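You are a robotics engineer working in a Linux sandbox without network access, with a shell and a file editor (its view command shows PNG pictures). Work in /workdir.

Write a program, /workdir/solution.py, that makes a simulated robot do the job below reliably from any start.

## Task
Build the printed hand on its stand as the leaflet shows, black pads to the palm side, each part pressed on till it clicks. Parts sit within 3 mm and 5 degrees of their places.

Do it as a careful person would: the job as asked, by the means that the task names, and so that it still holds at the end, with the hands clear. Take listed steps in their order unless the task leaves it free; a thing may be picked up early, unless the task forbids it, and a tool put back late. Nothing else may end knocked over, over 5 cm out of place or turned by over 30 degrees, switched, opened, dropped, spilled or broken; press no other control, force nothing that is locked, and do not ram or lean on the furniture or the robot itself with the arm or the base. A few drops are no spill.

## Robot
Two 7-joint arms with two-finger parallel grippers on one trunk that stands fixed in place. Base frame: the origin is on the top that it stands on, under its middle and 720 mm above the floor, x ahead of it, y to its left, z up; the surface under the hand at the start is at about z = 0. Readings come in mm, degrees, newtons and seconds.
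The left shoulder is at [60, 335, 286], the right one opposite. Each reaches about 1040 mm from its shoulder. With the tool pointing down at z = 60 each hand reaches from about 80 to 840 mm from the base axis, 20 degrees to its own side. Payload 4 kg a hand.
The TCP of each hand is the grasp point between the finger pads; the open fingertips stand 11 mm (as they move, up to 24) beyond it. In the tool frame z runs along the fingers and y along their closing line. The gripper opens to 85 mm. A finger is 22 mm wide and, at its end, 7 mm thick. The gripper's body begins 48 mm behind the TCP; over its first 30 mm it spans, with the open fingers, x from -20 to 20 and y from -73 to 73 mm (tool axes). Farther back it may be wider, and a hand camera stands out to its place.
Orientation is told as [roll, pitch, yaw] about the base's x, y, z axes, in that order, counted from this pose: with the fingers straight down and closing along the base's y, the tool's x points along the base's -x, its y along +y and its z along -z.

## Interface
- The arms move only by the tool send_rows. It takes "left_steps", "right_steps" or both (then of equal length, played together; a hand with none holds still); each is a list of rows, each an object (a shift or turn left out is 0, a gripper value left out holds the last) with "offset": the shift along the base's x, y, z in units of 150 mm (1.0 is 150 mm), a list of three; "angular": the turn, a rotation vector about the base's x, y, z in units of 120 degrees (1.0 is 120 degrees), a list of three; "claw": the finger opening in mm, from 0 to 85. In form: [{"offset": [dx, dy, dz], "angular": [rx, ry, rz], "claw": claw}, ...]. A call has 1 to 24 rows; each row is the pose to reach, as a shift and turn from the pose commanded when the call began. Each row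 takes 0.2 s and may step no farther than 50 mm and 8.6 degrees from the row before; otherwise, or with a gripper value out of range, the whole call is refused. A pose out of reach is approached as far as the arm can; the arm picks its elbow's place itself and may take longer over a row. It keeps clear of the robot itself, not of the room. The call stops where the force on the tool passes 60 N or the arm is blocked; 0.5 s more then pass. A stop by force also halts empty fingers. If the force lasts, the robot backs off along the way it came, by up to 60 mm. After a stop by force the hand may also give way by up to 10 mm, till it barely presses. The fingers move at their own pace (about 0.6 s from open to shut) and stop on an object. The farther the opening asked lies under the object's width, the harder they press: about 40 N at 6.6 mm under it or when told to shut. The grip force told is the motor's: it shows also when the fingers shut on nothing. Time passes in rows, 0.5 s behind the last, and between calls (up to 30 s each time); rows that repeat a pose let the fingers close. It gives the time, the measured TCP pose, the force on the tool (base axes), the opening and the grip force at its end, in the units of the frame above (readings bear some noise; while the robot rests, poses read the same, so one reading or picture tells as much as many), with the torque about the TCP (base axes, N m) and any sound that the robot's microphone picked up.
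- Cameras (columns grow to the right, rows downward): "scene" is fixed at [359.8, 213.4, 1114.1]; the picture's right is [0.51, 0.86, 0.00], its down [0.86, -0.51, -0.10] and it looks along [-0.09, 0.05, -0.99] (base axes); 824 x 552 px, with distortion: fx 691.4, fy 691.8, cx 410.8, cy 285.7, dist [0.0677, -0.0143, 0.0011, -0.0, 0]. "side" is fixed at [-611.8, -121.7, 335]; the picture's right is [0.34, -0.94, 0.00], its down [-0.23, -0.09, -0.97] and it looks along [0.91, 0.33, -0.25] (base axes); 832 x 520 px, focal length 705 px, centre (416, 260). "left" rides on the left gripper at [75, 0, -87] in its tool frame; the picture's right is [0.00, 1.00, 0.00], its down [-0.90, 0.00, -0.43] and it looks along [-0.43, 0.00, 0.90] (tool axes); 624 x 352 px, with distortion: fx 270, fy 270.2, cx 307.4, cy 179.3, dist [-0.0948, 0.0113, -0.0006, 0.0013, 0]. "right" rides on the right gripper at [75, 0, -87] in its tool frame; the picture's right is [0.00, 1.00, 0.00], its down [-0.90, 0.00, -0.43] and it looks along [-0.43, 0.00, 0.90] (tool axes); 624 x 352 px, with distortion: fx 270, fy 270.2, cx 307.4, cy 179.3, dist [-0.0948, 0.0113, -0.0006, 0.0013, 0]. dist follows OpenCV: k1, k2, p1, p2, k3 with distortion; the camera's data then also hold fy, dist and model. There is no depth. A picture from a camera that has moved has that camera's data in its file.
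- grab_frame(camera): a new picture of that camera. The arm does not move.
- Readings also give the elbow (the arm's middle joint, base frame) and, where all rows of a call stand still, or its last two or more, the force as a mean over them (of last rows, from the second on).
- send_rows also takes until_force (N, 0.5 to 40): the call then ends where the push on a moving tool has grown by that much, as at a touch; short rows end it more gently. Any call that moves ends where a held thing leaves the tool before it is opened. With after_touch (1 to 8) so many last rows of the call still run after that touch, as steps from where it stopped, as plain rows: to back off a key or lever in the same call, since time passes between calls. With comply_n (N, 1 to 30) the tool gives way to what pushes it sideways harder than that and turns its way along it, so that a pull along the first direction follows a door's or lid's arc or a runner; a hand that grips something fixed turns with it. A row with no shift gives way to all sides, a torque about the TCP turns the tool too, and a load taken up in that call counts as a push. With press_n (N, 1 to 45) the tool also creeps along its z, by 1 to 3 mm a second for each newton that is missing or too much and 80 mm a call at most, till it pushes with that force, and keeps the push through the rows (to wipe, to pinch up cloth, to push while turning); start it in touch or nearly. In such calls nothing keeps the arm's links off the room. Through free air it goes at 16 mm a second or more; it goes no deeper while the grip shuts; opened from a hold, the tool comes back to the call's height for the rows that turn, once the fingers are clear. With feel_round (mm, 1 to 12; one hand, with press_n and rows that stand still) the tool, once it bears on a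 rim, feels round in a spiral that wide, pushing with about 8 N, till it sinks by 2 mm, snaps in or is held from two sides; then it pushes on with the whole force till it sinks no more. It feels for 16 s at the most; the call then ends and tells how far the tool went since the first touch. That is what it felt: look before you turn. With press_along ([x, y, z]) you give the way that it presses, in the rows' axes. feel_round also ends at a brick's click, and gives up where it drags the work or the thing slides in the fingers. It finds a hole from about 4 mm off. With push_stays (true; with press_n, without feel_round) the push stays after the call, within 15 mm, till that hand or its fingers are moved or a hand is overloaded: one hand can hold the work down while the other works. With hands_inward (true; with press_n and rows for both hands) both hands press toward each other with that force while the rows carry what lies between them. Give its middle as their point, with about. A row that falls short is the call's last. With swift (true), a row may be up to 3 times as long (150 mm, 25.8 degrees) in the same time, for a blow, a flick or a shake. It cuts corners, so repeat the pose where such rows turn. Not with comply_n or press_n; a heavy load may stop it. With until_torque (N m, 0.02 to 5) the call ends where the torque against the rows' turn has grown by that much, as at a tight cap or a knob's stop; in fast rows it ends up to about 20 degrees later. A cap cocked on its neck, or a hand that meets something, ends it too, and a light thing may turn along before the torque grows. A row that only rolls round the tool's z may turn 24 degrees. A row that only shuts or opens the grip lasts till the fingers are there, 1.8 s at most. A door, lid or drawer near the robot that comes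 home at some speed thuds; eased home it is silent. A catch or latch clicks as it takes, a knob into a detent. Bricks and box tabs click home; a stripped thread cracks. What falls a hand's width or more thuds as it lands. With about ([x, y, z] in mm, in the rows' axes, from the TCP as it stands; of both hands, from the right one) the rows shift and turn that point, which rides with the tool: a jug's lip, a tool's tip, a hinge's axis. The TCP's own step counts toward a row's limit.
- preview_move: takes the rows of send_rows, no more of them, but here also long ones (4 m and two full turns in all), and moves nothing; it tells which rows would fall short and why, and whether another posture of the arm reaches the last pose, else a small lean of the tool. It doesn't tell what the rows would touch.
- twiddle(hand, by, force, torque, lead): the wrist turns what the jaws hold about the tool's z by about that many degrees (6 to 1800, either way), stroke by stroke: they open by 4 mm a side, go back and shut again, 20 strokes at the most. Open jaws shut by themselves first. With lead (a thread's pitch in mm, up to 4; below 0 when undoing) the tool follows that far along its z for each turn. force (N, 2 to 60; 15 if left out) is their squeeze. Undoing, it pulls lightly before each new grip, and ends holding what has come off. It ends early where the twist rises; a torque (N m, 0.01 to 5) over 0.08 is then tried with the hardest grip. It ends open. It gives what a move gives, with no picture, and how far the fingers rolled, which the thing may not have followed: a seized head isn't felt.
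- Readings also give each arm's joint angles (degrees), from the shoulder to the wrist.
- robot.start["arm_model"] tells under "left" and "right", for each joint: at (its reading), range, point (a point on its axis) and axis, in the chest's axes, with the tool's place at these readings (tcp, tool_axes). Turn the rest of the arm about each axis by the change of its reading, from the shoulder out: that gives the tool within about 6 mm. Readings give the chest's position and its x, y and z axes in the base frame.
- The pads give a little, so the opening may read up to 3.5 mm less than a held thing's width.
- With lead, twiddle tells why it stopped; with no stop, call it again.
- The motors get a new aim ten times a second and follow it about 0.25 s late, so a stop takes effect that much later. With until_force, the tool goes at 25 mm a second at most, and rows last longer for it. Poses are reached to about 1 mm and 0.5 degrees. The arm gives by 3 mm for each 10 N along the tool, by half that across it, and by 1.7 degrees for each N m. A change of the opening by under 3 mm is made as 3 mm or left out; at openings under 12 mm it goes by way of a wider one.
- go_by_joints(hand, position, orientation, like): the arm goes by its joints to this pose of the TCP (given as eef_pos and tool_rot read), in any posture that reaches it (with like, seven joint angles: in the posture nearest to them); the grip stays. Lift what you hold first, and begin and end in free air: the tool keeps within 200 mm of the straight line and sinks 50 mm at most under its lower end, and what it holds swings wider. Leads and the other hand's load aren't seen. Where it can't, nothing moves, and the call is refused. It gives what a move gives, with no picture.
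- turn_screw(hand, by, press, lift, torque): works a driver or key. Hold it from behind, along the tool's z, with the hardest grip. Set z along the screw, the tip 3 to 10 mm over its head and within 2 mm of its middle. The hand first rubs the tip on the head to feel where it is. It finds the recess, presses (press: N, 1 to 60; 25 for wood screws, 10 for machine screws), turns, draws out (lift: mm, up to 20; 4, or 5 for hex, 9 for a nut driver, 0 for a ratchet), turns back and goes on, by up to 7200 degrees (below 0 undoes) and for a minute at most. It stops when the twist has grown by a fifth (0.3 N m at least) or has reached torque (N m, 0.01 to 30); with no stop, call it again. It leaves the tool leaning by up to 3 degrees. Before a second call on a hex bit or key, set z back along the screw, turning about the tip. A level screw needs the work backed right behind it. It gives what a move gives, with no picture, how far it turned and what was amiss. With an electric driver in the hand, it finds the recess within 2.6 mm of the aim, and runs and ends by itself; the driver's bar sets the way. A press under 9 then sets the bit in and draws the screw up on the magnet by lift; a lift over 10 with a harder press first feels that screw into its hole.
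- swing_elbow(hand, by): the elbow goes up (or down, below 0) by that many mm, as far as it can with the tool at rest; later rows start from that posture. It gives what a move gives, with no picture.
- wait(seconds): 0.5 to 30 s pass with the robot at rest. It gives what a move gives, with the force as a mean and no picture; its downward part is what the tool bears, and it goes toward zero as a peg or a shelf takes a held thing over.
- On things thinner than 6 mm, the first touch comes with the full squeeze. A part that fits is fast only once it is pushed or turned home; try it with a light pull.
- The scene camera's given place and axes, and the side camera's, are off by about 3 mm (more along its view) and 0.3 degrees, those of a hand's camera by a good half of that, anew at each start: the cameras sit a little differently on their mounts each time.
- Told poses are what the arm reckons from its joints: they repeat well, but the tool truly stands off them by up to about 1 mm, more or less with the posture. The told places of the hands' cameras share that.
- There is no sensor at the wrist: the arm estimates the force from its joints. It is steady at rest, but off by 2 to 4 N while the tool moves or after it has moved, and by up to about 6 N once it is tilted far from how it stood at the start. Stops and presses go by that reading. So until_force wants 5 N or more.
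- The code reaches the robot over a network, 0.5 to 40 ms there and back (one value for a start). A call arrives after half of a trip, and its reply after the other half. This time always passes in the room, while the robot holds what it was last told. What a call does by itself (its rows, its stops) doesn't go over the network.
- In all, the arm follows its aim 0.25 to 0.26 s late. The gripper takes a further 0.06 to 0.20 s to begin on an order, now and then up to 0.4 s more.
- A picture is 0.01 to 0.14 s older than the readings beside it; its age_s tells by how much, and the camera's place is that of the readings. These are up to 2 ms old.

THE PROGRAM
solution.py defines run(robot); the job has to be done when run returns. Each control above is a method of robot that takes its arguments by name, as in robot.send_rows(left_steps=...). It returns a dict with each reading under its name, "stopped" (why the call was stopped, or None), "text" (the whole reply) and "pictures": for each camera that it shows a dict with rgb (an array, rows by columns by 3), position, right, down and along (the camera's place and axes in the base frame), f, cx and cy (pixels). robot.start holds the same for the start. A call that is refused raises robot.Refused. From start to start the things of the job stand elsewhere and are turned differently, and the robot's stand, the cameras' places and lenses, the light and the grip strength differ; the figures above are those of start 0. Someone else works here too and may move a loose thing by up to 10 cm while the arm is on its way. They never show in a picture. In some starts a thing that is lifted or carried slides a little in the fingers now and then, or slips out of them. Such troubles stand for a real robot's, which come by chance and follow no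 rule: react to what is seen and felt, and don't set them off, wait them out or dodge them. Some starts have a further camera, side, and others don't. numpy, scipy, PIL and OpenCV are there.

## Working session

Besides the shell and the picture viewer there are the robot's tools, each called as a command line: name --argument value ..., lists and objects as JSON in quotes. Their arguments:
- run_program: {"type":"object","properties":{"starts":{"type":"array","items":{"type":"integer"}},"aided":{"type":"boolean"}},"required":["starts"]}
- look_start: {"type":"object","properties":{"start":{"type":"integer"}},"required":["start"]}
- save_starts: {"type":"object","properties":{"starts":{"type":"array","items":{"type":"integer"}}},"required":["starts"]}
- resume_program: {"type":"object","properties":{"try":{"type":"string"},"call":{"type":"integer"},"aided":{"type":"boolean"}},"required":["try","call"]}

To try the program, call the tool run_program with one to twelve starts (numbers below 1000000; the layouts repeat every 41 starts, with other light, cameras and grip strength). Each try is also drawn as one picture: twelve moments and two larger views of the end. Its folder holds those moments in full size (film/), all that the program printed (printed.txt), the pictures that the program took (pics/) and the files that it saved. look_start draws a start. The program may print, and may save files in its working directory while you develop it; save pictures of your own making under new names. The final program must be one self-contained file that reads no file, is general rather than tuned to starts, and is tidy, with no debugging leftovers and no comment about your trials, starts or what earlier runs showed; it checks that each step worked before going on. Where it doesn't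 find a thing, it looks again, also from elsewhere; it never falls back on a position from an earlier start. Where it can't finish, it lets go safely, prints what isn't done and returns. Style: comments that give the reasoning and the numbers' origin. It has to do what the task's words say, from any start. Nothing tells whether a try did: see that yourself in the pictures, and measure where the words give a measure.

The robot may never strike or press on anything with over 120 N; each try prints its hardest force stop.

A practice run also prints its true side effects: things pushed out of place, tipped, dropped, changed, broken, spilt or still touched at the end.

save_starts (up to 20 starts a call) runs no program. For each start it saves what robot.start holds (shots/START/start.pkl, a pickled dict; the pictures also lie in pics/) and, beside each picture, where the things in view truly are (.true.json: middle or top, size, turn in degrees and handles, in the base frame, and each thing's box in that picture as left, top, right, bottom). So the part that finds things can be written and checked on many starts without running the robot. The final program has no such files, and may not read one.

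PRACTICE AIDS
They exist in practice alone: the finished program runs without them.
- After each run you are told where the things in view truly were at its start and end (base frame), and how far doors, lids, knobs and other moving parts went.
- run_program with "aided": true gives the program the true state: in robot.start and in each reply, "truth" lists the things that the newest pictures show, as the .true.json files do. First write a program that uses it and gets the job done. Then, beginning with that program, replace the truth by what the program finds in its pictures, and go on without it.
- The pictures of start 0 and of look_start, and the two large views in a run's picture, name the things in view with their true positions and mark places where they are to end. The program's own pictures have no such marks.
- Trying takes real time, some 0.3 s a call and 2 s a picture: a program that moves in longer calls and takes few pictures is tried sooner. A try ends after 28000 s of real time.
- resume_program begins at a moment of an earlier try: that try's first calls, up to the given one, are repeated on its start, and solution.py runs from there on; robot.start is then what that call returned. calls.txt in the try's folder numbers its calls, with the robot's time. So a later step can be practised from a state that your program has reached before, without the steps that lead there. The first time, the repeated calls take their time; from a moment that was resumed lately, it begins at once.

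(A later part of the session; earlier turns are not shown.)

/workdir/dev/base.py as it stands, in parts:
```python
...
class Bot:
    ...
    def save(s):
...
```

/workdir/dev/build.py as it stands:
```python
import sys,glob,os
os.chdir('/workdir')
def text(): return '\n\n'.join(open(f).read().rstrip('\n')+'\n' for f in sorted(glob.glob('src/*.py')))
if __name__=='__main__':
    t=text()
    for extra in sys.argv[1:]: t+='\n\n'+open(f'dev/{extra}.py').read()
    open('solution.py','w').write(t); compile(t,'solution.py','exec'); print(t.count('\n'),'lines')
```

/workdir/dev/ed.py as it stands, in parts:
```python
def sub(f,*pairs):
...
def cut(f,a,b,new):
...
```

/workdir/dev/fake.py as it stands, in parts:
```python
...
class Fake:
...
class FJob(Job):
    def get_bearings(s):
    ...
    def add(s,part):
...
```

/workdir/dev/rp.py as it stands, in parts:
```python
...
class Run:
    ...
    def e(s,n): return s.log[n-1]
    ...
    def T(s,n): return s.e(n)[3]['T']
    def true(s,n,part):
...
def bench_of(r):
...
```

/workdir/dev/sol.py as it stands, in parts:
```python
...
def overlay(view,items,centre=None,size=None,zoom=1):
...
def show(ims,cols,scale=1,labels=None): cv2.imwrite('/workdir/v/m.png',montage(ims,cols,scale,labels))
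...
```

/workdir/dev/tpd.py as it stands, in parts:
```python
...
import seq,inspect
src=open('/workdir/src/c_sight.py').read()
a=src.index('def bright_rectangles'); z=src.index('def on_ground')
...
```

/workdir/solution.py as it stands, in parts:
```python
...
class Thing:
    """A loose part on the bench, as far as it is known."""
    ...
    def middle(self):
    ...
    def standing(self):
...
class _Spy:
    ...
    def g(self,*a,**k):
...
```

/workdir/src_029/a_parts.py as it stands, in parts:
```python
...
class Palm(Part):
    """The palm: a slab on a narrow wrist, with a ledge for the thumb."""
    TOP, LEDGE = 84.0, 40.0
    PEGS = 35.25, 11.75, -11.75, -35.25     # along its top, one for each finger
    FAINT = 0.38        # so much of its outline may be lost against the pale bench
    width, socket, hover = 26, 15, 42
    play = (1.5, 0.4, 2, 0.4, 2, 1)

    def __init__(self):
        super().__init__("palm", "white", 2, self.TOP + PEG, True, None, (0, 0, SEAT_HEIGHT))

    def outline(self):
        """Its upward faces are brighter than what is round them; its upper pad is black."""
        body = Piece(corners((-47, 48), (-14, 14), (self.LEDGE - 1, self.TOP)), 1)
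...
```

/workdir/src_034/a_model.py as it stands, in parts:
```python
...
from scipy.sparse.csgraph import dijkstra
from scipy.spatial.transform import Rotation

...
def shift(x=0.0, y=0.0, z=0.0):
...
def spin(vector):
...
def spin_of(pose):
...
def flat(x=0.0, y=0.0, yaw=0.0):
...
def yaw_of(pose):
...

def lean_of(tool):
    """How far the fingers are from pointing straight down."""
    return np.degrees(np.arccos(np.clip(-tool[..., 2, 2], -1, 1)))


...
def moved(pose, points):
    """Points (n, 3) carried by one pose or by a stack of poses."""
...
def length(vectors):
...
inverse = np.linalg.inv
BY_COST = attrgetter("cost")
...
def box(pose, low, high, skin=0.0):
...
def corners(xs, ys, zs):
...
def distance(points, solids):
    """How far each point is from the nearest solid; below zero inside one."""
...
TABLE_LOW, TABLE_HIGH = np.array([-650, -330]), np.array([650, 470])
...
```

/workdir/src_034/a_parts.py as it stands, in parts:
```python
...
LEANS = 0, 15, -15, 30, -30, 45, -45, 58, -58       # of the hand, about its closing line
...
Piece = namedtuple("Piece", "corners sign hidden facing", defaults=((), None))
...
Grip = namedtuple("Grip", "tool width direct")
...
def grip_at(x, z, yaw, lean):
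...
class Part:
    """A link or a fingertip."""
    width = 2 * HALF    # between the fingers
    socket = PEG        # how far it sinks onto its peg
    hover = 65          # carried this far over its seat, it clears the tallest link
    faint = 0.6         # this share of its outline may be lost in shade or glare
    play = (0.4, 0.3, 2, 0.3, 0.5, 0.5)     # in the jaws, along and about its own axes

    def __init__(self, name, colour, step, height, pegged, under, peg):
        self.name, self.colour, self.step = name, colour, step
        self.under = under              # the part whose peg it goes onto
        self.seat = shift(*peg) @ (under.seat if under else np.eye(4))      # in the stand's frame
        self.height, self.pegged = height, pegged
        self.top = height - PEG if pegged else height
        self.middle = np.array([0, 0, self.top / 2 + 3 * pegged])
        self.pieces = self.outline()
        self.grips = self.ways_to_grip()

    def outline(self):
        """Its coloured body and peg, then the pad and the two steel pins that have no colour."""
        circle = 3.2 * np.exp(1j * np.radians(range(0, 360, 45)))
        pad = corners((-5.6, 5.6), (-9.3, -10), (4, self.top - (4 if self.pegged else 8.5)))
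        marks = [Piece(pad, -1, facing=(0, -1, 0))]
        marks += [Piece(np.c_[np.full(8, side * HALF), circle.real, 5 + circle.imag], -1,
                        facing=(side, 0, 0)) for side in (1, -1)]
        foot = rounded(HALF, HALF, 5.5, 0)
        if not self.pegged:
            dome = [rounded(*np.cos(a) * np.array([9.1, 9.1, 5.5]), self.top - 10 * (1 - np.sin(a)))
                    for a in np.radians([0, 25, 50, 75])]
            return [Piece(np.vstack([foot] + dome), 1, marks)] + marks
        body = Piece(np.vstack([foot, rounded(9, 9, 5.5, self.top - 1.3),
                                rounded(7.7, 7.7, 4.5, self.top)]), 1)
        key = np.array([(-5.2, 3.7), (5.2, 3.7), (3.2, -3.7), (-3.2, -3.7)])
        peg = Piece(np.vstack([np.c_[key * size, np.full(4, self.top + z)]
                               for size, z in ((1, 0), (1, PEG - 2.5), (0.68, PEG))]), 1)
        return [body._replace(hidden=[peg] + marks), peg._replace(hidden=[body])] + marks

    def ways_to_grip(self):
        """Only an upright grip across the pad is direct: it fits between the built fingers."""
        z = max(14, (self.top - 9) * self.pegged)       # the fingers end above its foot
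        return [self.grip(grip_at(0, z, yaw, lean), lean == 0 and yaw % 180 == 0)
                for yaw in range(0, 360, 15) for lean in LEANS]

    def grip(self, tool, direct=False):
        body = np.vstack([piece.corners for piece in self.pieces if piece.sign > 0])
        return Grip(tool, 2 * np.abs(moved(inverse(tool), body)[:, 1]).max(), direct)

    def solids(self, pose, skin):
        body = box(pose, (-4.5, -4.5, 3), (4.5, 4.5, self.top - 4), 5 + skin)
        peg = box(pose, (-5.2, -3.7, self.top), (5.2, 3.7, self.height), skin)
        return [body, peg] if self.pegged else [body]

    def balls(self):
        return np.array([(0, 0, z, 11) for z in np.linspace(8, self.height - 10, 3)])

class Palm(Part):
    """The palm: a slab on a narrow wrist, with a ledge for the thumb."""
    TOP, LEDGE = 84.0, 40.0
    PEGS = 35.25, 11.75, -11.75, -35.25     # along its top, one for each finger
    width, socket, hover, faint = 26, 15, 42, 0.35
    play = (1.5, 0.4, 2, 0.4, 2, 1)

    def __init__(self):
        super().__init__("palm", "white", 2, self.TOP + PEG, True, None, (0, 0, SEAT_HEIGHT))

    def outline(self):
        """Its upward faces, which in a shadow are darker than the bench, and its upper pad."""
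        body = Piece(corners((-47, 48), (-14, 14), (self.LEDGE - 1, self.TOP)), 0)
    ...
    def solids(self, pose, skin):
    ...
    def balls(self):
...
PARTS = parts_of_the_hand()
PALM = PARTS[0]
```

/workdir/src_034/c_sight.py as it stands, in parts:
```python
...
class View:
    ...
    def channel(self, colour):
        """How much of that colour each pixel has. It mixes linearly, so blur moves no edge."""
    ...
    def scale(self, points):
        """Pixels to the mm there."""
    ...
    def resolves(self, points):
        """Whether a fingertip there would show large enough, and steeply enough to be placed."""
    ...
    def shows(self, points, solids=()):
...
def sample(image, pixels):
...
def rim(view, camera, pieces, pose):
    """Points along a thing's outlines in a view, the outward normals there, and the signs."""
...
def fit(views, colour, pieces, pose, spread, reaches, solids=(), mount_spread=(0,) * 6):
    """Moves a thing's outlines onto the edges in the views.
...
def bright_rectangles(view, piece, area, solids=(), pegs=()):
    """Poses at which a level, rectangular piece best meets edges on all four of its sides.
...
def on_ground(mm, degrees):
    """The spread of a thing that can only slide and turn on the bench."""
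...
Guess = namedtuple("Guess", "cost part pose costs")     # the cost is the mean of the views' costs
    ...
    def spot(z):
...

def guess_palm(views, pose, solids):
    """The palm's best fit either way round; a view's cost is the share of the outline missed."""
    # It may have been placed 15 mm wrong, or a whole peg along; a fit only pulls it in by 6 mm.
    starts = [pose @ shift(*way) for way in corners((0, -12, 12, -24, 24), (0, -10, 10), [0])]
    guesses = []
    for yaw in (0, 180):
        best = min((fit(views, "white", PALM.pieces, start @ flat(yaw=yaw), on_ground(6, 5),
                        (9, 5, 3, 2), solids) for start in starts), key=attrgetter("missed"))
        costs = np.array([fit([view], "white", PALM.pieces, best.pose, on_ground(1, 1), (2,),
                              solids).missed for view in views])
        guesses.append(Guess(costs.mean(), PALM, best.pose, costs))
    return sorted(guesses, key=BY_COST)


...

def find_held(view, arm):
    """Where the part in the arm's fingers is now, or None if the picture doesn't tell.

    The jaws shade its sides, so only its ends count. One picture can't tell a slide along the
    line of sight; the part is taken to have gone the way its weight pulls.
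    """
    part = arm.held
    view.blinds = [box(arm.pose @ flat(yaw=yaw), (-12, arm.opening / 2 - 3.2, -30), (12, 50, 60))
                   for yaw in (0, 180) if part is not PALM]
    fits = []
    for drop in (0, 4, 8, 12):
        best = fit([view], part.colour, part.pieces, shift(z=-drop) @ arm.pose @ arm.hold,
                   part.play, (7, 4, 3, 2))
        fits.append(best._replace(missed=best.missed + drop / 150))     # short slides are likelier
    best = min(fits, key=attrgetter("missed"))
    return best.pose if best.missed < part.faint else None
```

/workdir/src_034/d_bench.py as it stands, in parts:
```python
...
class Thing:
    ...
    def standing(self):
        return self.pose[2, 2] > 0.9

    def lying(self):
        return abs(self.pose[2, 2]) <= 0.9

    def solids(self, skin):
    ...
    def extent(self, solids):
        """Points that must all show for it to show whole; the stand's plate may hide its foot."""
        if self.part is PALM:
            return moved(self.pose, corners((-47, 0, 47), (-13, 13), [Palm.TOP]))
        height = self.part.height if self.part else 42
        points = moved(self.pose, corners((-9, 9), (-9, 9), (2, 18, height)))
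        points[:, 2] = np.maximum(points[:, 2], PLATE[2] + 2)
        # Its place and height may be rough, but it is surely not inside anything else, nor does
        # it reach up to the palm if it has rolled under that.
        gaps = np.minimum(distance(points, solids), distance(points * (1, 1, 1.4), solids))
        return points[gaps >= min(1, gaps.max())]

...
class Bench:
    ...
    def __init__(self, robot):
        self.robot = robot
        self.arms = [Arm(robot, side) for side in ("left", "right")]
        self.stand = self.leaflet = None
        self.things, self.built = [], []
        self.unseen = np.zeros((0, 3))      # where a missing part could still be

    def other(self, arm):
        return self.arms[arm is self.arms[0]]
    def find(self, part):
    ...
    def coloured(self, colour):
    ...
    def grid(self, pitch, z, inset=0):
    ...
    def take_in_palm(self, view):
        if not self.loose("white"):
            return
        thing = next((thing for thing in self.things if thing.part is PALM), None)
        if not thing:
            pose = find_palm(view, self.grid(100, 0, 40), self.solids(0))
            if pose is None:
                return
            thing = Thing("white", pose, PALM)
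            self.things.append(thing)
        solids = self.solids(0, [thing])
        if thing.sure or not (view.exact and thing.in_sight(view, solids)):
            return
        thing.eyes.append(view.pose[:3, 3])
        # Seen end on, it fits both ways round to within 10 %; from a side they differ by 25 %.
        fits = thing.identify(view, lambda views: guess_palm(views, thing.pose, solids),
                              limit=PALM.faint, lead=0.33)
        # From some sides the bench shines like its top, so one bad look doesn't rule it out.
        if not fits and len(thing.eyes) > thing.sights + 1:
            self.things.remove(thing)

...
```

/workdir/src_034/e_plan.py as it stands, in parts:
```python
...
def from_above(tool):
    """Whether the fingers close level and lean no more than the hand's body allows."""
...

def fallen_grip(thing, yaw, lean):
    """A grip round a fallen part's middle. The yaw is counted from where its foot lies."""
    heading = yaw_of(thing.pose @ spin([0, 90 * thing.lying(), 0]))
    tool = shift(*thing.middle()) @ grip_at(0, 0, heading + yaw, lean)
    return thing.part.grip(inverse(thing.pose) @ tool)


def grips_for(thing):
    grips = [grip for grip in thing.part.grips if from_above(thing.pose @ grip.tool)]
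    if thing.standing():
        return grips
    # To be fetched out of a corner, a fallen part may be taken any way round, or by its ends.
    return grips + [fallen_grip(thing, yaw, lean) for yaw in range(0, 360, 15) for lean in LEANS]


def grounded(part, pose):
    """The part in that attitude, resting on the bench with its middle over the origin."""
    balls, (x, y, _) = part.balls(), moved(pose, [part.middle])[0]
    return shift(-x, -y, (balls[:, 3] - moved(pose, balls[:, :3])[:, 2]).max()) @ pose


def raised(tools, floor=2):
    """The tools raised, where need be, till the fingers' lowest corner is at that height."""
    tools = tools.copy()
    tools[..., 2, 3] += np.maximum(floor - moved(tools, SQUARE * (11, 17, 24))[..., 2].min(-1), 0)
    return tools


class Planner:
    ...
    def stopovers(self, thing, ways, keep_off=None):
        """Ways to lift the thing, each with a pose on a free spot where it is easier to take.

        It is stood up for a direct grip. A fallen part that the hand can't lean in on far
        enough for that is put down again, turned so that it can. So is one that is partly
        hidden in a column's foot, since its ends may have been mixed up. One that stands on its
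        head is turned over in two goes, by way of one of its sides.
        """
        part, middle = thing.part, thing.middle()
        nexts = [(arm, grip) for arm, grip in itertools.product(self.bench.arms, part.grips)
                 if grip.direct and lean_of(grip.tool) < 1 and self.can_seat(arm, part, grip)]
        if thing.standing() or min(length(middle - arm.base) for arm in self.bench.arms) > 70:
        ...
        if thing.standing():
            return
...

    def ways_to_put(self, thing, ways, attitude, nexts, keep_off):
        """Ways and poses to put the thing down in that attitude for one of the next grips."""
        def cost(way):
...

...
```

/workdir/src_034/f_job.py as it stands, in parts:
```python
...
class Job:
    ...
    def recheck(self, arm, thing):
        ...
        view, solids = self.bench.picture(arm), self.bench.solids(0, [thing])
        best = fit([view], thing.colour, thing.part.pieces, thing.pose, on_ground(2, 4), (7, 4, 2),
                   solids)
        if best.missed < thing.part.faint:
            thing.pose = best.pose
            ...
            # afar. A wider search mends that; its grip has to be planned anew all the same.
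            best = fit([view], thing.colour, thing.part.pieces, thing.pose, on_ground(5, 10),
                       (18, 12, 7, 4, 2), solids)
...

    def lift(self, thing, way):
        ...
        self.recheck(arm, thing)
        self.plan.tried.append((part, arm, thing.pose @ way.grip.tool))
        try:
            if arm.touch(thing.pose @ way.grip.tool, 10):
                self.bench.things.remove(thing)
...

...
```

```bash
cd /workdir; cp dev/solution_034.py solution.py; cd dev; export OMP_NUM_THREADS=1 OPENBLAS_NUM_THREADS=1; python - <<'E'
from ed import *
sub('src/a_parts.py',
'''        self.pieces = self.outline()
        self.grips = self.ways_to_grip()
''','''        self.pieces = self.outline()
        self.body = np.vstack([piece.corners for piece in self.pieces if piece.sign >= 0])
        self.grips = self.ways_to_grip()
''',
'''    def ways_to_grip(self):
        """Only an upright''','''    def pieces_at(self, pose):
        """Those of its pieces that it is best measured by in that pose."""
        return self.pieces

    def grounded(self, pose):
        """That attitude, resting on the bench with its middle over the origin."""
        x, y, _ = moved(pose, [self.middle])[0]
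        return shift(-x, -y, -moved(pose, self.body)[:, 2].min()) @ pose

    def halfway_up(self, pose):
        """Attitudes to put it down in where one go won't stand it up: from its head, a side."""
        return [spin([90, 0, 0]) @ flat(yaw=yaw) for yaw in range(0, 360, 90) if pose[2, 2] < -0.9]

    def ways_to_grip(self):
        """Only an upright''',
'''        body = np.vstack([piece.corners for piece in self.pieces if piece.sign > 0])
        return Grip(tool, 2 * np.abs(moved(inverse(tool), body)[:, 1]).max(), direct)
''','''        return Grip(tool, 2 * np.abs(moved(inverse(tool), self.body)[:, 1]).max(), direct)
''',
'''    width, socket, hover, faint = 26''','''    ON_EDGE = spin([0, -66, 0])     # resting on the slope between its wrist and its plain end
    width, socket, hover, faint = 26''')
cut('src/a_parts.py','''    def outline(self):
        """Its upward faces''','''    def solids(self, pose, skin):
        return [box(pose, (-47''',
'''    def outline(self):
        """Its slab, ledge and wrist, which in a shadow are darker than the bench; then its pads."""
        profiles = ([(-28, 16), (28, 15), (47, 40), (47, 84), (-47, 84), (-44, 38)],
                    [(28, 15), (73, 26), (75, 30), (75, 40), (47, 40)],
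                    [(-26, 0), (26, 0), (28, 15), (-28, 16)])
        blocks = [Piece(np.array([(x, y, z) for x, z in profile for y in (-12.5, 12.5)]), 0)
                  for profile in profiles]
        pads = [Piece(corners(xs, [-13.5], zs), -1, facing=(0, -1, 0))
                for xs, zs in (((-23, 34), (28, 55)), ((-38, 38), (60, 77)))]
        return [block._replace(hidden=[other for other in blocks if other is not block])
                for block in blocks] + pads

    def pieces_at(self, pose):
        """Upright, its sides are dim: there its upward faces and its upper pad serve better."""
        if pose[2, 2] < 0.9:
            return self.pieces
        slab = Piece(corners((-47, 48), (-14, 14), (self.LEDGE - 1, self.TOP)), 0)
        return [Piece(corners((-47, 47), (-13, 13), [self.TOP]), 0),
                Piece(corners((47, 75), (-13, 13), [self.LEDGE]), 0, [slab]), self.pieces[-1]]

    def halfway_up(self, pose):
        return [self.ON_EDGE]

    def ways_to_grip(self):
        """Pressing on wants a grip over the socket; the others only serve to fetch it."""
        ways = [(0, 0), (0, 15), (0, -15), (25, 0), (-25, 0)]
        ways += [(33 * side, lean * side) for side in (1, -1) for lean in (20, 40, 60)]
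        grips = [Grip(grip_at(x, self.TOP - 13, 0, lean) @ flat(yaw=yaw), self.width, x == 0)
                 for x, lean in ways for yaw in (0, 180)]
        # Lying flat it is too wide, but for its wrist and from the thumb's peg to the slope below.
        ends = (shift(63, 0, 37) @ spin([0, 76, 0]), self.width), (spin([0, 180, 0]), 55)
        return grips + [Grip(end @ grip_at(0, 0, yaw, lean * side), width, False)
                        for (end, width), yaw, side, lean
                        in itertools.product(ends, (90, 270), (1, -1), (32, 45, 58, 75, 90))]

''')
cut('src/e_plan.py','def grounded(part','def raised(','')
sub('src/e_plan.py','    if thing.standing():\n        return grips','    if thing.standing() or thing.part is PALM:\n        return grips')
cut('src/e_plan.py','def fallen_grip(','def grips_for(','')
sub('src/e_plan.py','''    return grips + [fallen_grip(thing, yaw, lean) for yaw in range(0, 360, 15) for lean in LEANS]
''','''    heading = yaw_of(thing.pose @ spin([0, 90 * (thing.pose[2, 2] > -0.9), 0]))
    level = inverse(thing.pose) @ shift(*thing.middle()) @ flat(yaw=heading)
    return grips + [thing.part.grip(level @ grip_at(0, 0, yaw, lean))
                    for yaw in range(0, 360, 15) for lean in LEANS]


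def onward_grips(thing):
    """The grip, either way round, that leans least in standing a fallen part up, or halfway up."""
    grips = grips_for(thing)
    for attitude in [np.eye(4)] + thing.part.halfway_up(thing.pose):
        both = np.array([thing.pose, attitude])
        if able := [grip for grip in grips if from_above(attitude @ grip.tool)]:
            return sorted(able, key=lambda grip: round(lean_of(both @ grip.tool).max()))[:2]
    return []
''',
'''        hidden in a column's foot, since its ends may have been mixed up. One that stands on its
        head is turned over in two goes, by way of one of its sides.
''','''        hidden in a column's foot, since its ends may have been mixed up. A fingertip on its head
        and a palm that lies flat take two goes.
''')
cut('src/e_plan.py','        if thing.standing():\n            return\n','    def ways_to_put(',
'''        for pose in [] if thing.standing() else part.halfway_up(thing.pose) + [thing.pose]:
            there = Thing(part.colour, part.grounded(pose), part)
            nexts = list(itertools.product(self.bench.arms, onward_grips(there)))
            yield from self.ways_to_put(thing, ways, there.pose, nexts, keep_off)

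''')
cut('src/c_sight.py','def guess_palm(','def find_held(',
'''def fit_palm(views, pieces, starts, spread, solids):
    """The best fit from any of the starts; a view's cost is the share of the outline missed."""
    best = min((fit(views, "white", pieces, start, spread, (9, 5, 3, 2), solids)
                for start in starts), key=attrgetter("missed"))
    costs = np.array([fit([view], "white", pieces, best.pose, on_ground(1, 1), (2,), solids).missed
                      for view in views])
    return Guess(costs.mean(), PALM, best.pose, costs)


def guess_palm(views, pose, solids):
    """The palm's best fit near that pose, either way round."""
    if pose[2, 2] < 0.9:
        return guess_fallen_palm(views, moved(pose, [PALM.middle])[0], solids)
    # It may have been placed 15 mm wrong, or a whole peg along; a fit only pulls it in by 6 mm.
    starts = np.array([pose @ shift(*way)
                       for way in corners((0, -12, 12, -24, 24), (0, -10, 10), [0])])
    return sorted((fit_palm(views, PALM.pieces_at(pose), starts @ flat(yaw=yaw), on_ground(6, 5),
                            solids) for yaw in (0, 180)), key=BY_COST)


def guess_fallen_palm(views, spot, solids):
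    """The palm's best fit near the spot in each attitude that it comes to rest in."""
    slides = corners(range(-32, 33, 4), range(-32, 33, 4), [0])

    def contrast(view, pose):
        """For each slide, how much of the outline has a step in brightness within 3 mm."""
        points, normals, signs = (each[::3] for each in rim(view, view.pose, PALM.pieces, pose))
        pixels = view.pixels(moved(pose, points) + slides[:, None])
        inner, outer = (sample(view.channel("white"), pixels + mm * view.scale(spot) * normals) + 15
                        for mm in (-3, 3))
        step = np.tanh(np.log(inner / outer) / 0.15)
        return np.where(signs, signs * step, np.abs(step)).mean(1)

    guesses = []
    for attitude in (np.eye(4), spin([90, 0, 0]), spin([-90, 0, 0]), Palm.ON_EDGE):
        poses = [flat(*spot[:2], yaw) @ PALM.grounded(attitude) for yaw in range(0, 360, 10)]
        scores = np.array([sum(contrast(view, pose) for view in views) for pose in poses])
        starts = [shift(*slides[scores[k].argmax()]) @ poses[k]
                  for k in np.argsort(-scores.max(1))[:4]]
        # Unless upright, it may be propped up on the stand's plate or on a small part.
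        spread = on_ground(5, 5) if attitude[2, 2] == 1 else (5, 5, 2, 3, 3, 5)
        guesses.append(fit_palm(views, PALM.pieces, starts, spread, solids))
    return sorted(guesses, key=BY_COST)


def find_palm(view, area, solids):
    """The palm's top is a bright bar with four pegs; a lower one at its end is for the thumb."""
    for pose in bright_rectangles(view, PALM.pieces_at(np.eye(4))[0], area, solids, Palm.PEGS):
        best = guess_palm([view], pose, solids)[0]
        # Other things with a row of dots, such as the robot's own hands, miss 30 % or more.
        if best.cost < 0.26 and view.resolves(moved(best.pose, [PALM.middle])[0]):
            return best.pose
    return None


def find_fallen_palm(view, area, solids):
    """The bench is smooth, so it tries those of the points in `area` with most edges round them."""
    area = area[view.resolves(area)]
    area = area[view.shows(area, solids)]
    slope = np.hypot(*np.gradient(np.log(view.channel("white") + 15)))
    marks = area[sample(slope, view.pixels(area)) > 0.03]
    for _ in range(3):
        if len(marks) < 10:
            break
        crowds = cKDTree(marks).query_ball_point(marks, 70, return_length=True)
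        near = length(marks - marks[crowds.argmax()]) < 90
        best = guess_fallen_palm([view], marks[near].mean(0), solids)[0]
        if best.cost < 0.26:
            return best.pose
        marks = marks[~near]
    return None


''')
sub('src/c_sight.py','''        best = fit([view], part.colour, part.pieces, shift(z=-drop) @ arm.pose @ arm.hold,
                   part.play, (7, 4, 3, 2))
''','''        pose = shift(z=-drop) @ arm.pose @ arm.hold
        best = fit([view], part.colour, part.pieces_at(pose), pose, part.play, (7, 4, 3, 2))
''')
sub('src/a_model.py','from scipy.spatial.transform','from scipy.spatial import cKDTree\nfrom scipy.spatial.transform')
sub('src/f_job.py','''        best = fit([view], thing.colour, thing.part.pieces, thing.pose, on_ground(2, 4), (7, 4, 2),
                   solids)
''','''        pieces = thing.part.pieces_at(thing.pose)
        best = fit([view], thing.colour, pieces, thing.pose, on_ground(2, 4), (7, 4, 2), solids)
''','fit([view], thing.colour, thing.part.pieces, thing.pose, on_ground(5, 10),','fit([view], thing.colour, pieces, thing.pose, on_ground(5, 10),')
E
cat > t_p3.py <<'E'
from rp import *
def case(r):
    n0=int([l for l in open(r.dir+'/out.txt') if 'LANDED' in l][-1][1:].split()[0]); b=bench_of(r); T=r.T(r.grabs[-1][0]); t=T['white palm']
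    for p in PARTS[1:]:
        if TN[p.name] in T: b.things.append(Thing(p.colour,r.true(r.grabs[-1][0],p),p,sure=True))
    return b,t,[r.view(e[0]) for e in r.grabs if e[0]>=n0-1]
def one(d):
    r=Run(d); b,t,V=case(r); c=np.array(t['centre']); V=[v for v in V if r.e(v.n)[4]=='inspect'][:5]; t0=time.time()
    G=guess_fallen_palm(V,c,b.solids(0)); g=G[0]; np.save(r.dir+'/palm.npy',g.pose)
    print(r.name,t['tilt'],'err',moved(g.pose,[(14,0,47)])[0]-c,'tilt%.0f'%np.degrees(np.arccos(g.pose[2,2])),'up',g.pose[2,:3],g.costs,G[1].costs,'%.0fs'%(time.time()-t0),flush=True)
    return [cv2.resize(overlay(v,[(PALM.pieces,g.pose,(0,0,255))],c,int(190*v.scale(c)),1),(250,250),interpolation=cv2.INTER_CUBIC) for v in V[:2]]
if __name__=='__main__':
    from multiprocessing import Pool
    show(sum(Pool(2).map(one,sorted(glob.glob('/workdir/runs/035*'))),[]),6)
E
python t_p3.py
```

```text
035_41000 90 err [ 0.06 -0.06  0.73] tilt90 up [ 0.   -1.    0.01] [0.1  0.07 0.07 0.17 0.13] [0.39 0.36 0.26 0.46 0.4 ] 10s
035_41005 90 err [ 0.08 -1.36  0.61] tilt91 up [-0.   -1.   -0.02] [0.08 0.18 0.2  0.1  0.38] [0.76 0.6  0.55 0.61 0.74] 12s
035_41003 85 err [2.22 0.07 0.14] tilt85 up [-0.06  0.99  0.09] [0.17 0.51 0.16 0.35 0.38] [0.77 0.85 0.75 0.62 0.64] 12s
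035_41008 90 err [0.67 0.48 1.24] tilt90 up [-0.    1.    0.01] [0.16 0.08 0.38 0.19 0.43] [0.94 0.72 0.79 0.58 0.58] 14s
035_41014 66 err [-0.54 -0.7   1.1 ] tilt66 up [0.91 0.   0.41] [0.33 0.14 0.12 0.12 0.09] [0.56 0.52 0.66 0.6  0.69] 11s
035_41022 90 err [0.08 0.09 0.15] tilt90 up [-0.  1. -0.] [0.33 0.18 0.24 0.13 0.31] [0.68 0.63 0.6  0.57 0.64] 12s
035_41020 90 err [-0.27  0.06  0.46] tilt90 up [ 0. -1.  0.] [0.16 0.14 0.13 0.19 0.05] [0.64 0.45 0.6  0.65 0.66] 12s
035_41026 90 err [-0.75 -0.86  0.48] tilt90 up [-0.  1.  0.] [0.43 0.29 0.27 0.2  0.18] [0.67 0.66 0.72 0.77 0.63] 12s
035_41033 89 err [ 1.31 -0.61  0.19] tilt89 up [ 0.09 -1.    0.02] [0.17 0.18 0.18 0.11 0.21] [0.4  0.21 0.24 0.49 0.38] 11s
035_41039 90 err [0.14 0.21 0.01] tilt90 up [-0.01  1.   -0.  ] [0.2  0.16 0.09 0.13 0.08] [0.67 0.63 0.83 0.61 0.68] 14s
```

View /workdir/v/m.png

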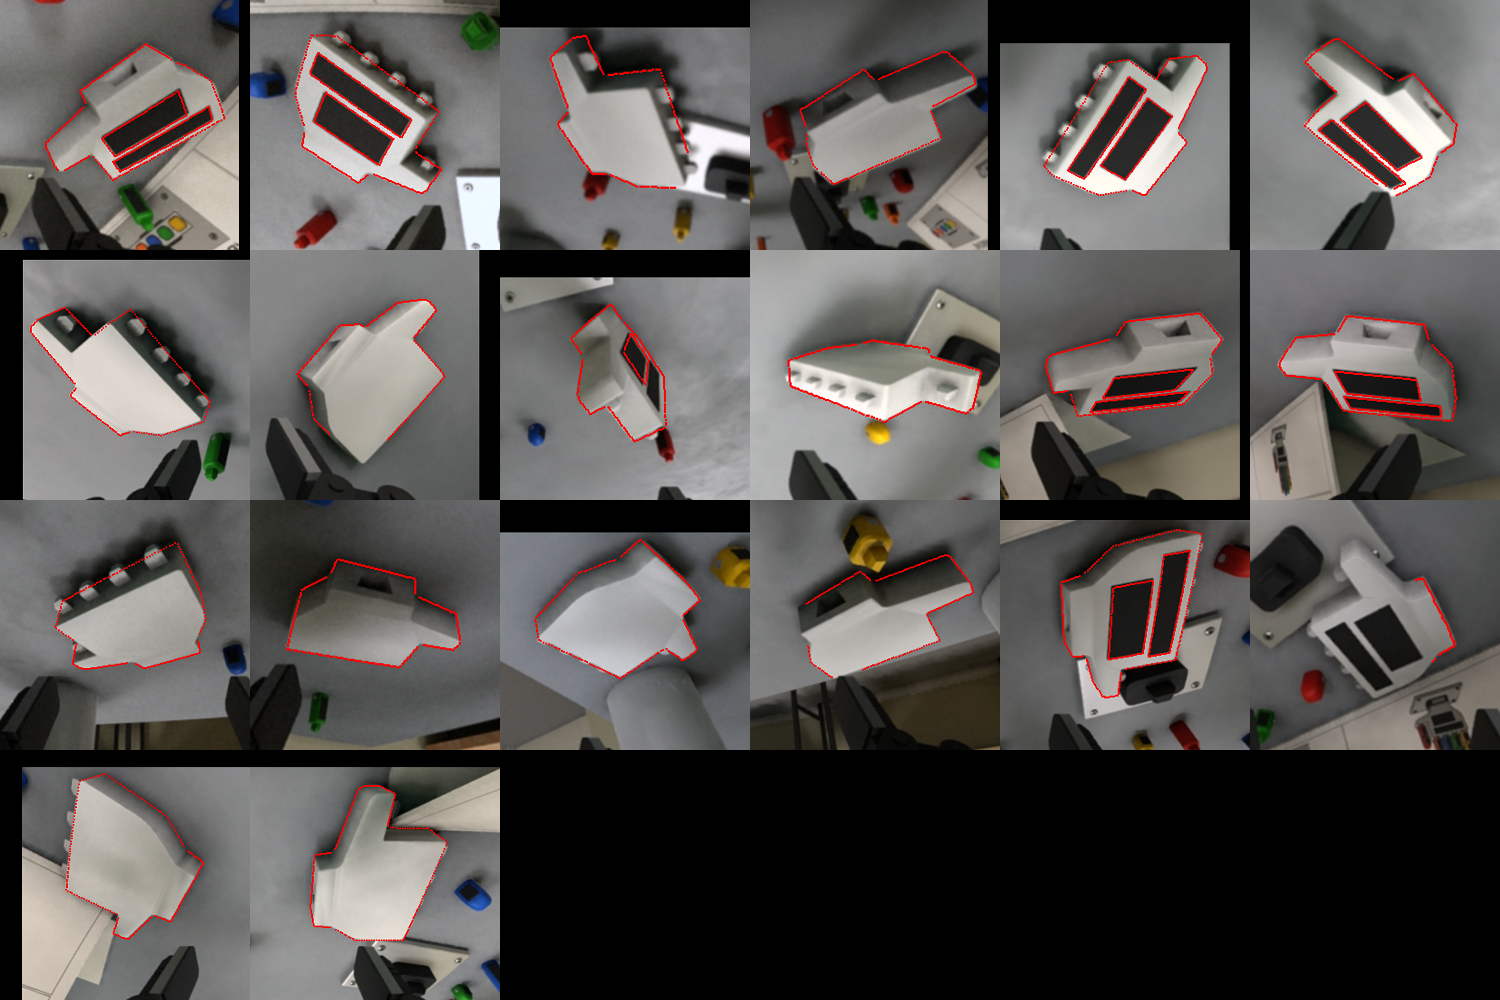

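```bash
cd /workdir/dev; export OMP_NUM_THREADS=1 OPENBLAS_NUM_THREADS=1; cat > t_p4.py <<'E'
from t_p3 import *
import sol
_g=sol.guess_fallen_palm
def one(d):
    r=Run(d); b,t,V=case(r); P=np.load(r.dir+'/palm.npy'); c=moved(P,[PALM.middle])[0]; S=b.solids(0); out=[]; false=[]; t0=time.time()
    for v in V:
        got=[]
        def g(views,spot,solids):
            G=_g(views,spot,solids); e=length(moved(G[0].pose,[PALM.middle])[0]-c); a=length(spin_of(inverse(P)@G[0].pose))
            if e<25 and a<25: got.append(G[0].cost)
            else: false.append((round(float(G[0].cost),2),int(e),v.n))
            return [G[0]._replace(cost=1)]
        sol.guess_fallen_palm=g
        find_fallen_palm(v,b.grid(4,13),S)
        vis=v.shows(moved(P,PALM.balls()[:,:3]),S).mean()*v.resolves(c)
        if vis>.8 or got: out.append(('S' if not v.arm else '')+('%.2f'%min(got) if got else '--'))
    return f"{r.name} {' '.join(out)} | {sorted(false)[:3]} {(time.time()-t0)/len(V):.1f}s"
if __name__=='__main__':
    from multiprocessing import Pool
    for l in Pool(2).imap(one,sorted(glob.glob('/workdir/runs/035*'))): print(l,flush=True)
E
timeout 570 python t_p4.py
```

```text
035_41000 S0.11 0.19 0.08 0.09 0.06 0.13 0.09 0.15 0.04 0.08 0.07 | [(0.19, 176, 108), (0.27, 509, 110), (0.28, 185, 86)] 6.7s
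035_41003 S0.15 -- 0.42 0.10 -- 0.13 -- -- S0.17 | [(0.29, 352, 99), (0.34, 285, 125), (0.36, 143, 128)] 6.7s
035_41005 S0.11 0.08 0.10 0.07 0.10 0.08 0.09 0.06 0.12 0.05 S0.12 | [(0.19, 231, 95), (0.23, 388, 101), (0.32, 516, 101)] 5.8s
035_41008 S0.14 0.15 0.12 0.12 0.23 0.16 0.22 0.15 0.20 0.20 S0.17 | [(0.27, 727, 101), (0.28, 619, 103), (0.29, 420, 101)] 6.3s
035_41014 0.12 0.11 0.12 0.15 0.07 0.10 -- | [(0.21, 110, 159), (0.24, 364, 154), (0.25, 112, 164)] 6.7s
035_41020 S0.10 0.05 0.07 0.18 0.14 0.05 0.17 0.10 0.05 0.07 0.09 S0.06 | [(0.17, 265, 101), (0.19, 121, 98), (0.26, 271, 84)] 6.9s
035_41022 S0.28 0.32 0.16 0.22 0.28 0.13 0.16 0.11 -- -- 0.11 S0.30 | [(0.18, 267, 102), (0.28, 194, 96), (0.29, 197, 92)] 6.2s
035_41026 S0.19 0.20 -- 0.13 0.16 -- 0.30 0.14 0.19 0.21 0.35 | [(0.24, 293, 120), (0.3, 333, 119), (0.34, 300, 147)] 6.2s
035_41033 S0.06 0.10 0.09 0.11 0.08 0.11 0.08 0.30 0.13 0.07 S0.08 | [(0.26, 182, 92), (0.27, 184, 94), (0.3, 354, 69)] 6.4s
035_41039 S-- 0.12 0.18 -- 0.28 0.10 0.30 0.20 0.17 -- S0.22 | [(0.26, 55, 80), (0.27, 347, 100), (0.3, 138, 100)] 6.5s/workdir/src/c_sight.py:386: RuntimeWarning: Mean of empty slice.
  return np.where(signs, signs * step, np.abs(step)).mean(1)
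numpy/_core/_methods.py:136: RuntimeWarning: invalid value encountered in divide
  ret = um.true_divide(
/workdir/src/c_sight.py:386: RuntimeWarning: Mean of empty slice.
  return np.where(signs, signs * step, np.abs(step)).mean(1)
numpy/_core/_methods.py:136: RuntimeWarning: invalid value encountered in divide
  ret = um.true_divide(
```

```bash
cd /workdir/dev; export OMP_NUM_THREADS=1 OPENBLAS_NUM_THREADS=1; python - <<'E'
from ed import *
sub('src/c_sight.py',
'np.abs(step)).mean(1)','np.abs(step)).sum(1) / (len(signs) + 1)',
'''        if best.cost < 0.26:
            return best.pose
        marks''','''        # Some stretch of its outline fits nearly anything, so most of it must be in sight.
        if best.cost < 0.3 and view.shows(moved(best.pose, PALM.body), solids).mean() > 0.8:
            return best.pose
        marks''',
'best.missed < part.faint else','best.missed < part.faint(best.pose) else')
sub('src/a_parts.py',
'''    faint = 0.6         # this share of its outline may be lost in shade or glare
''','',
'''    def grounded(self, pose):''','''    def faint(self, pose):
        """The share of their outline that may be lost in shade or glare."""
        return 0.6

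    def grounded(self, pose):''',
'width, socket, hover, faint = 26, 15, 42, 0.35','width, socket, hover = 26, 15, 42',
'''    def halfway_up(self, pose):
        return [self.ON''','''    def faint(self, pose):
        return 0.35 if upright(pose) else 0.5

    def halfway_up(self, pose):
        return [self.ON''',
'if pose[2, 2] < 0.9:','if not upright(pose):',
'if pose[2, 2] < -0.9]','if upright(-pose)]')
sub('src/c_sight.py','    if pose[2, 2] < 0.9:\n','    if not upright(pose):\n','if attitude[2, 2] == 1 else','if upright(attitude) else')
sub('src/a_model.py','def lean_of(tool):','''def upright(pose):
    return pose[2, 2] > 0.9


def upside_down(pose):
    return pose[2, 2] < -0.9


def lean_of(tool):''')
sub('src/a_parts.py','upright(-pose)','upside_down(pose)')
sub('src/e_plan.py','yaw_of(thing.pose @ spin([0, 90 * (thing.pose[2, 2] > -0.9), 0]))','yaw_of(thing.pose if upside_down(thing.pose) else thing.pose @ spin([0, 90, 0]))')
sub('src/f_job.py','thing.part.faint:','thing.part.faint(thing.pose):',
'''        self.plan.tried.append((part, arm, thing.pose @ way.grip.tool))
''','''        self.plan.tried.append((part, arm, thing.pose @ way.grip.tool))
        self.bench.handled = True
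''')
sub('src/d_bench.py',
'''        return self.pose[2, 2] > 0.9

    def lying(self):
        return abs(self.pose[2, 2]) <= 0.9
''','''        return upright(self.pose)
''',
'''            return moved(self.pose, corners((-47, 0, 47), (-13, 13), [Palm.TOP]))
''','''            top = corners((-47, 0, 47), (-13, 13), [Palm.TOP])
            return moved(self.pose, top if self.standing() else PALM.balls()[:, :3])
''',
'''        self.unseen = np.zeros((0, 3))      # where a missing part could still be
''','''        self.unseen = np.zeros((0, 3))      # where a missing part could still be
        self.handled = False                # till something is, the palm can't have fallen over
''',
'''            if pose is None:
                return
            thing = Thing("white"''','''            if pose is None and self.handled:
                pose = find_fallen_palm(view, self.grid(4, PALM.width / 2), self.solids(0))
            if pose is None:
                return
            thing = Thing("white"''',
'limit=PALM.faint,','limit=PALM.faint(thing.pose),')
E
cat > t_p5.py <<'E'
from t_p3 import *
def one(d):
    r=Run(d); b,t,V=case(r); P=np.load(r.dir+'/palm.npy'); c=moved(P,[PALM.middle])[0]; out=[]; t0=time.time(); b.handled=True
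    for v in V:
        b.take_in_palm(v); w=b.coloured('white')
        if not w: out.append('.'); continue
        w=w[0]; out.append('%s%.0f/%.0f'%('S' if w.sure else '?',length(w.middle()-c),length(spin_of(inverse(P)@w.pose))))
        if w.sure or length(w.middle()-c)>60: b.things.remove(w)
    return f"{r.name} {' '.join(out)} {(time.time()-t0)/len(V):.1f}s"
if __name__=='__main__':
    from multiprocessing import Pool
    for l in Pool(2).imap(one,sorted(glob.glob('/workdir/runs/035*'))): print(l,flush=True)
E
timeout 570 python t_p5.py
```

```text
035_41000 ?5/1 ?5/1 ?1/1 S1/0 ?1/0 S1/1 . . . . . . 7.0s
035_41003 ?8/11 ?8/11 ?1/1 S1/2 ?1/1 ?1/1 ?1/1 S3/4 ?1/1 ?1/1 S1/1 . ?8/10 3.5s
035_41005 ?7/2 ?7/2 ?1/1 S0/0 ?2/2 S1/0 ?2/1 ?1/1 S1/1 ?1/1 S1/1 . ?7/2 4.3s
035_41008 ?19/13 ?19/13 ?2/1 ?2/1 ?2/1 S0/0 ?3/1 ?3/1 ?3/1 S7/2 ?5/6 ?5/6 ?5/6 2.1s
035_41014 . . ?4/1 S1/1 ?2/1 S1/0 ?1/1 ?1/1 S1/0 . . . . 6.3s
035_41020 ?4/1 ?4/1 ?2/1 S1/1 . ?1/1 S1/1 ?1/0 S1/1 ?3/1 S2/1 ?6/1 ?6/1 4.8s
035_41022 ?14/11 ?14/11 ?4/9 S2/3 ?5/1 ?5/1 ?6/3 S3/2 ?1/0 S1/1 . ?4/3 ?4/3 4.0s
035_41026 ?6/3 ?6/3 ?5/1 S1/1 . ?3/3 S1/0 . ?2/1 S2/1 . . . 5.9s
035_41033 . . ?1/1 ?1/1 ?1/1 S0/1 ?1/1 S2/4 ?2/1 ?2/1 ?2/1 ?2/1 ?2/1 4.1s
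035_41039 ?55/136 ?55/136 ?55/136 ?55/136 ?19/23 S1/0 ?1/1 S0/0 ?0/1 S0/1 . . . 4.6s
```

```bash
cd /workdir/dev; export OMP_NUM_THREADS=1 OPENBLAS_NUM_THREADS=1; cat > pfall.py <<'E'
from fake import *
def setup(seed):
    g=np.random.default_rng(seed); n=seed%41; r=Fake(n); j=FJob(r); j.n=n; j.log=['']; j.bench.look=lambda *a:None
    j.get_bearings(); b=j.bench; old=b.find(PALM); src=old.middle() if old else b.stand[:3,3]; b.things=[t for t in b.things if t is not old]
    if seed>40000:
        P=np.load(f'/workdir/runs/035_start{seed}/palm.npy'); b.things=[t for t in b.things if distance(t.middle()[None],PALM.solids(P,0))[0]>8]
    else:
        S=b.solids(0)
        while True:
            c=src+g.uniform()*(b.stand[:3,3]-src)+g.normal(0,60,3)
            P=flat(*c[:2],g.uniform(0,360))@PALM.grounded([spin([90,0,0]),spin([-90,0,0]),Palm.ON_EDGE][g.choice(3,p=[.42,.42,.16])])
            pts=moved(P,np.vstack([PALM.body,PALM.balls()[:,:3],corners(range(-44,48,10),[0],range(30,95,8)),corners(range(-25,26,10),[0],(0,10,20)),corners((55,65,75),[0],(28,38,48))])); pts[:,2]=np.maximum(pts[:,2],5)
            a=moved(inverse(b.stand),[c])[0,:2]
            if distance(pts,S).min()>2 and (a>TABLE_LOW+30).all() and (a<TABLE_HIGH-30).all(): break
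    b.things.append(Thing('white',P,PALM)); return j,P
def one(seed):
    j,P=setup(seed); b=j.bench; t0=time.time()
    try:
        for i in range(9):
            j.add(PALM)
            if PALM in b.built: break
    except (Setback,AssertionError) as e: j.log.append(repr(e)[-30:])
    return PALM in b.built,f'{seed} {P[:2,3].round()} up{P[2,:3].round(1)} cpu{time.time()-t0:.0f} '+' '.join(j.log)
if __name__=='__main__':
    from multiprocessing import Pool
    for ok,l in Pool(2).imap(one,[int(a) for a in sys.argv[1:]]): print('ok' if ok else 'FAIL',l[:130],flush=True)
E
timeout 570 python pfall.py 41000 41003 41005 41008 41014 41020 41022 41026 41033 41039; timeout 400 python pfall.py $(seq 1 40) | grep -v ^ok
```

```text
ok 41000 [455. 270.] up[ 0. -1.  0.] cpu6  r83> l40> l
ok 41003 [ 273. -112.] up[-0.1  1.   0.1] cpu7  l83> l40> l
ok 41005 [534.  97.] up[-0. -1. -0.] cpu12  r90> l80> l40> l
ok 41008 [294. 692.] up[-0.  1.  0.] cpu16  l83> l40> l15
ok 41014 [334. 272.] up[0.9 0.  0.4] cpu4  l40> l
ok 41020 [442.  70.] up[ 0. -1.  0.] cpu7  l80(157)> l40> l
ok 41022 [180. 171.] up[-0.  1. -0.] cpu10  r90> l80> r40> r
ok 41026 [220. 375.] up[-0.  1.  0.] cpu12  l> r105s(188)> l80> r40> l
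ok 41033 [ 314. -155.] up[ 0.1 -1.   0. ] cpu9  l90> l80> l40> l
ok 41039 [355.  -0.] up[-0.  1. -0.] cpu9  l90s(132)> r80> r40> r
```

```bash
cd /workdir; sed -i 's/^_MAX=4/_MAX=2/' dev/pdrop.py; python dev/build.py hook pdrop
```

```text
2124 lines
```

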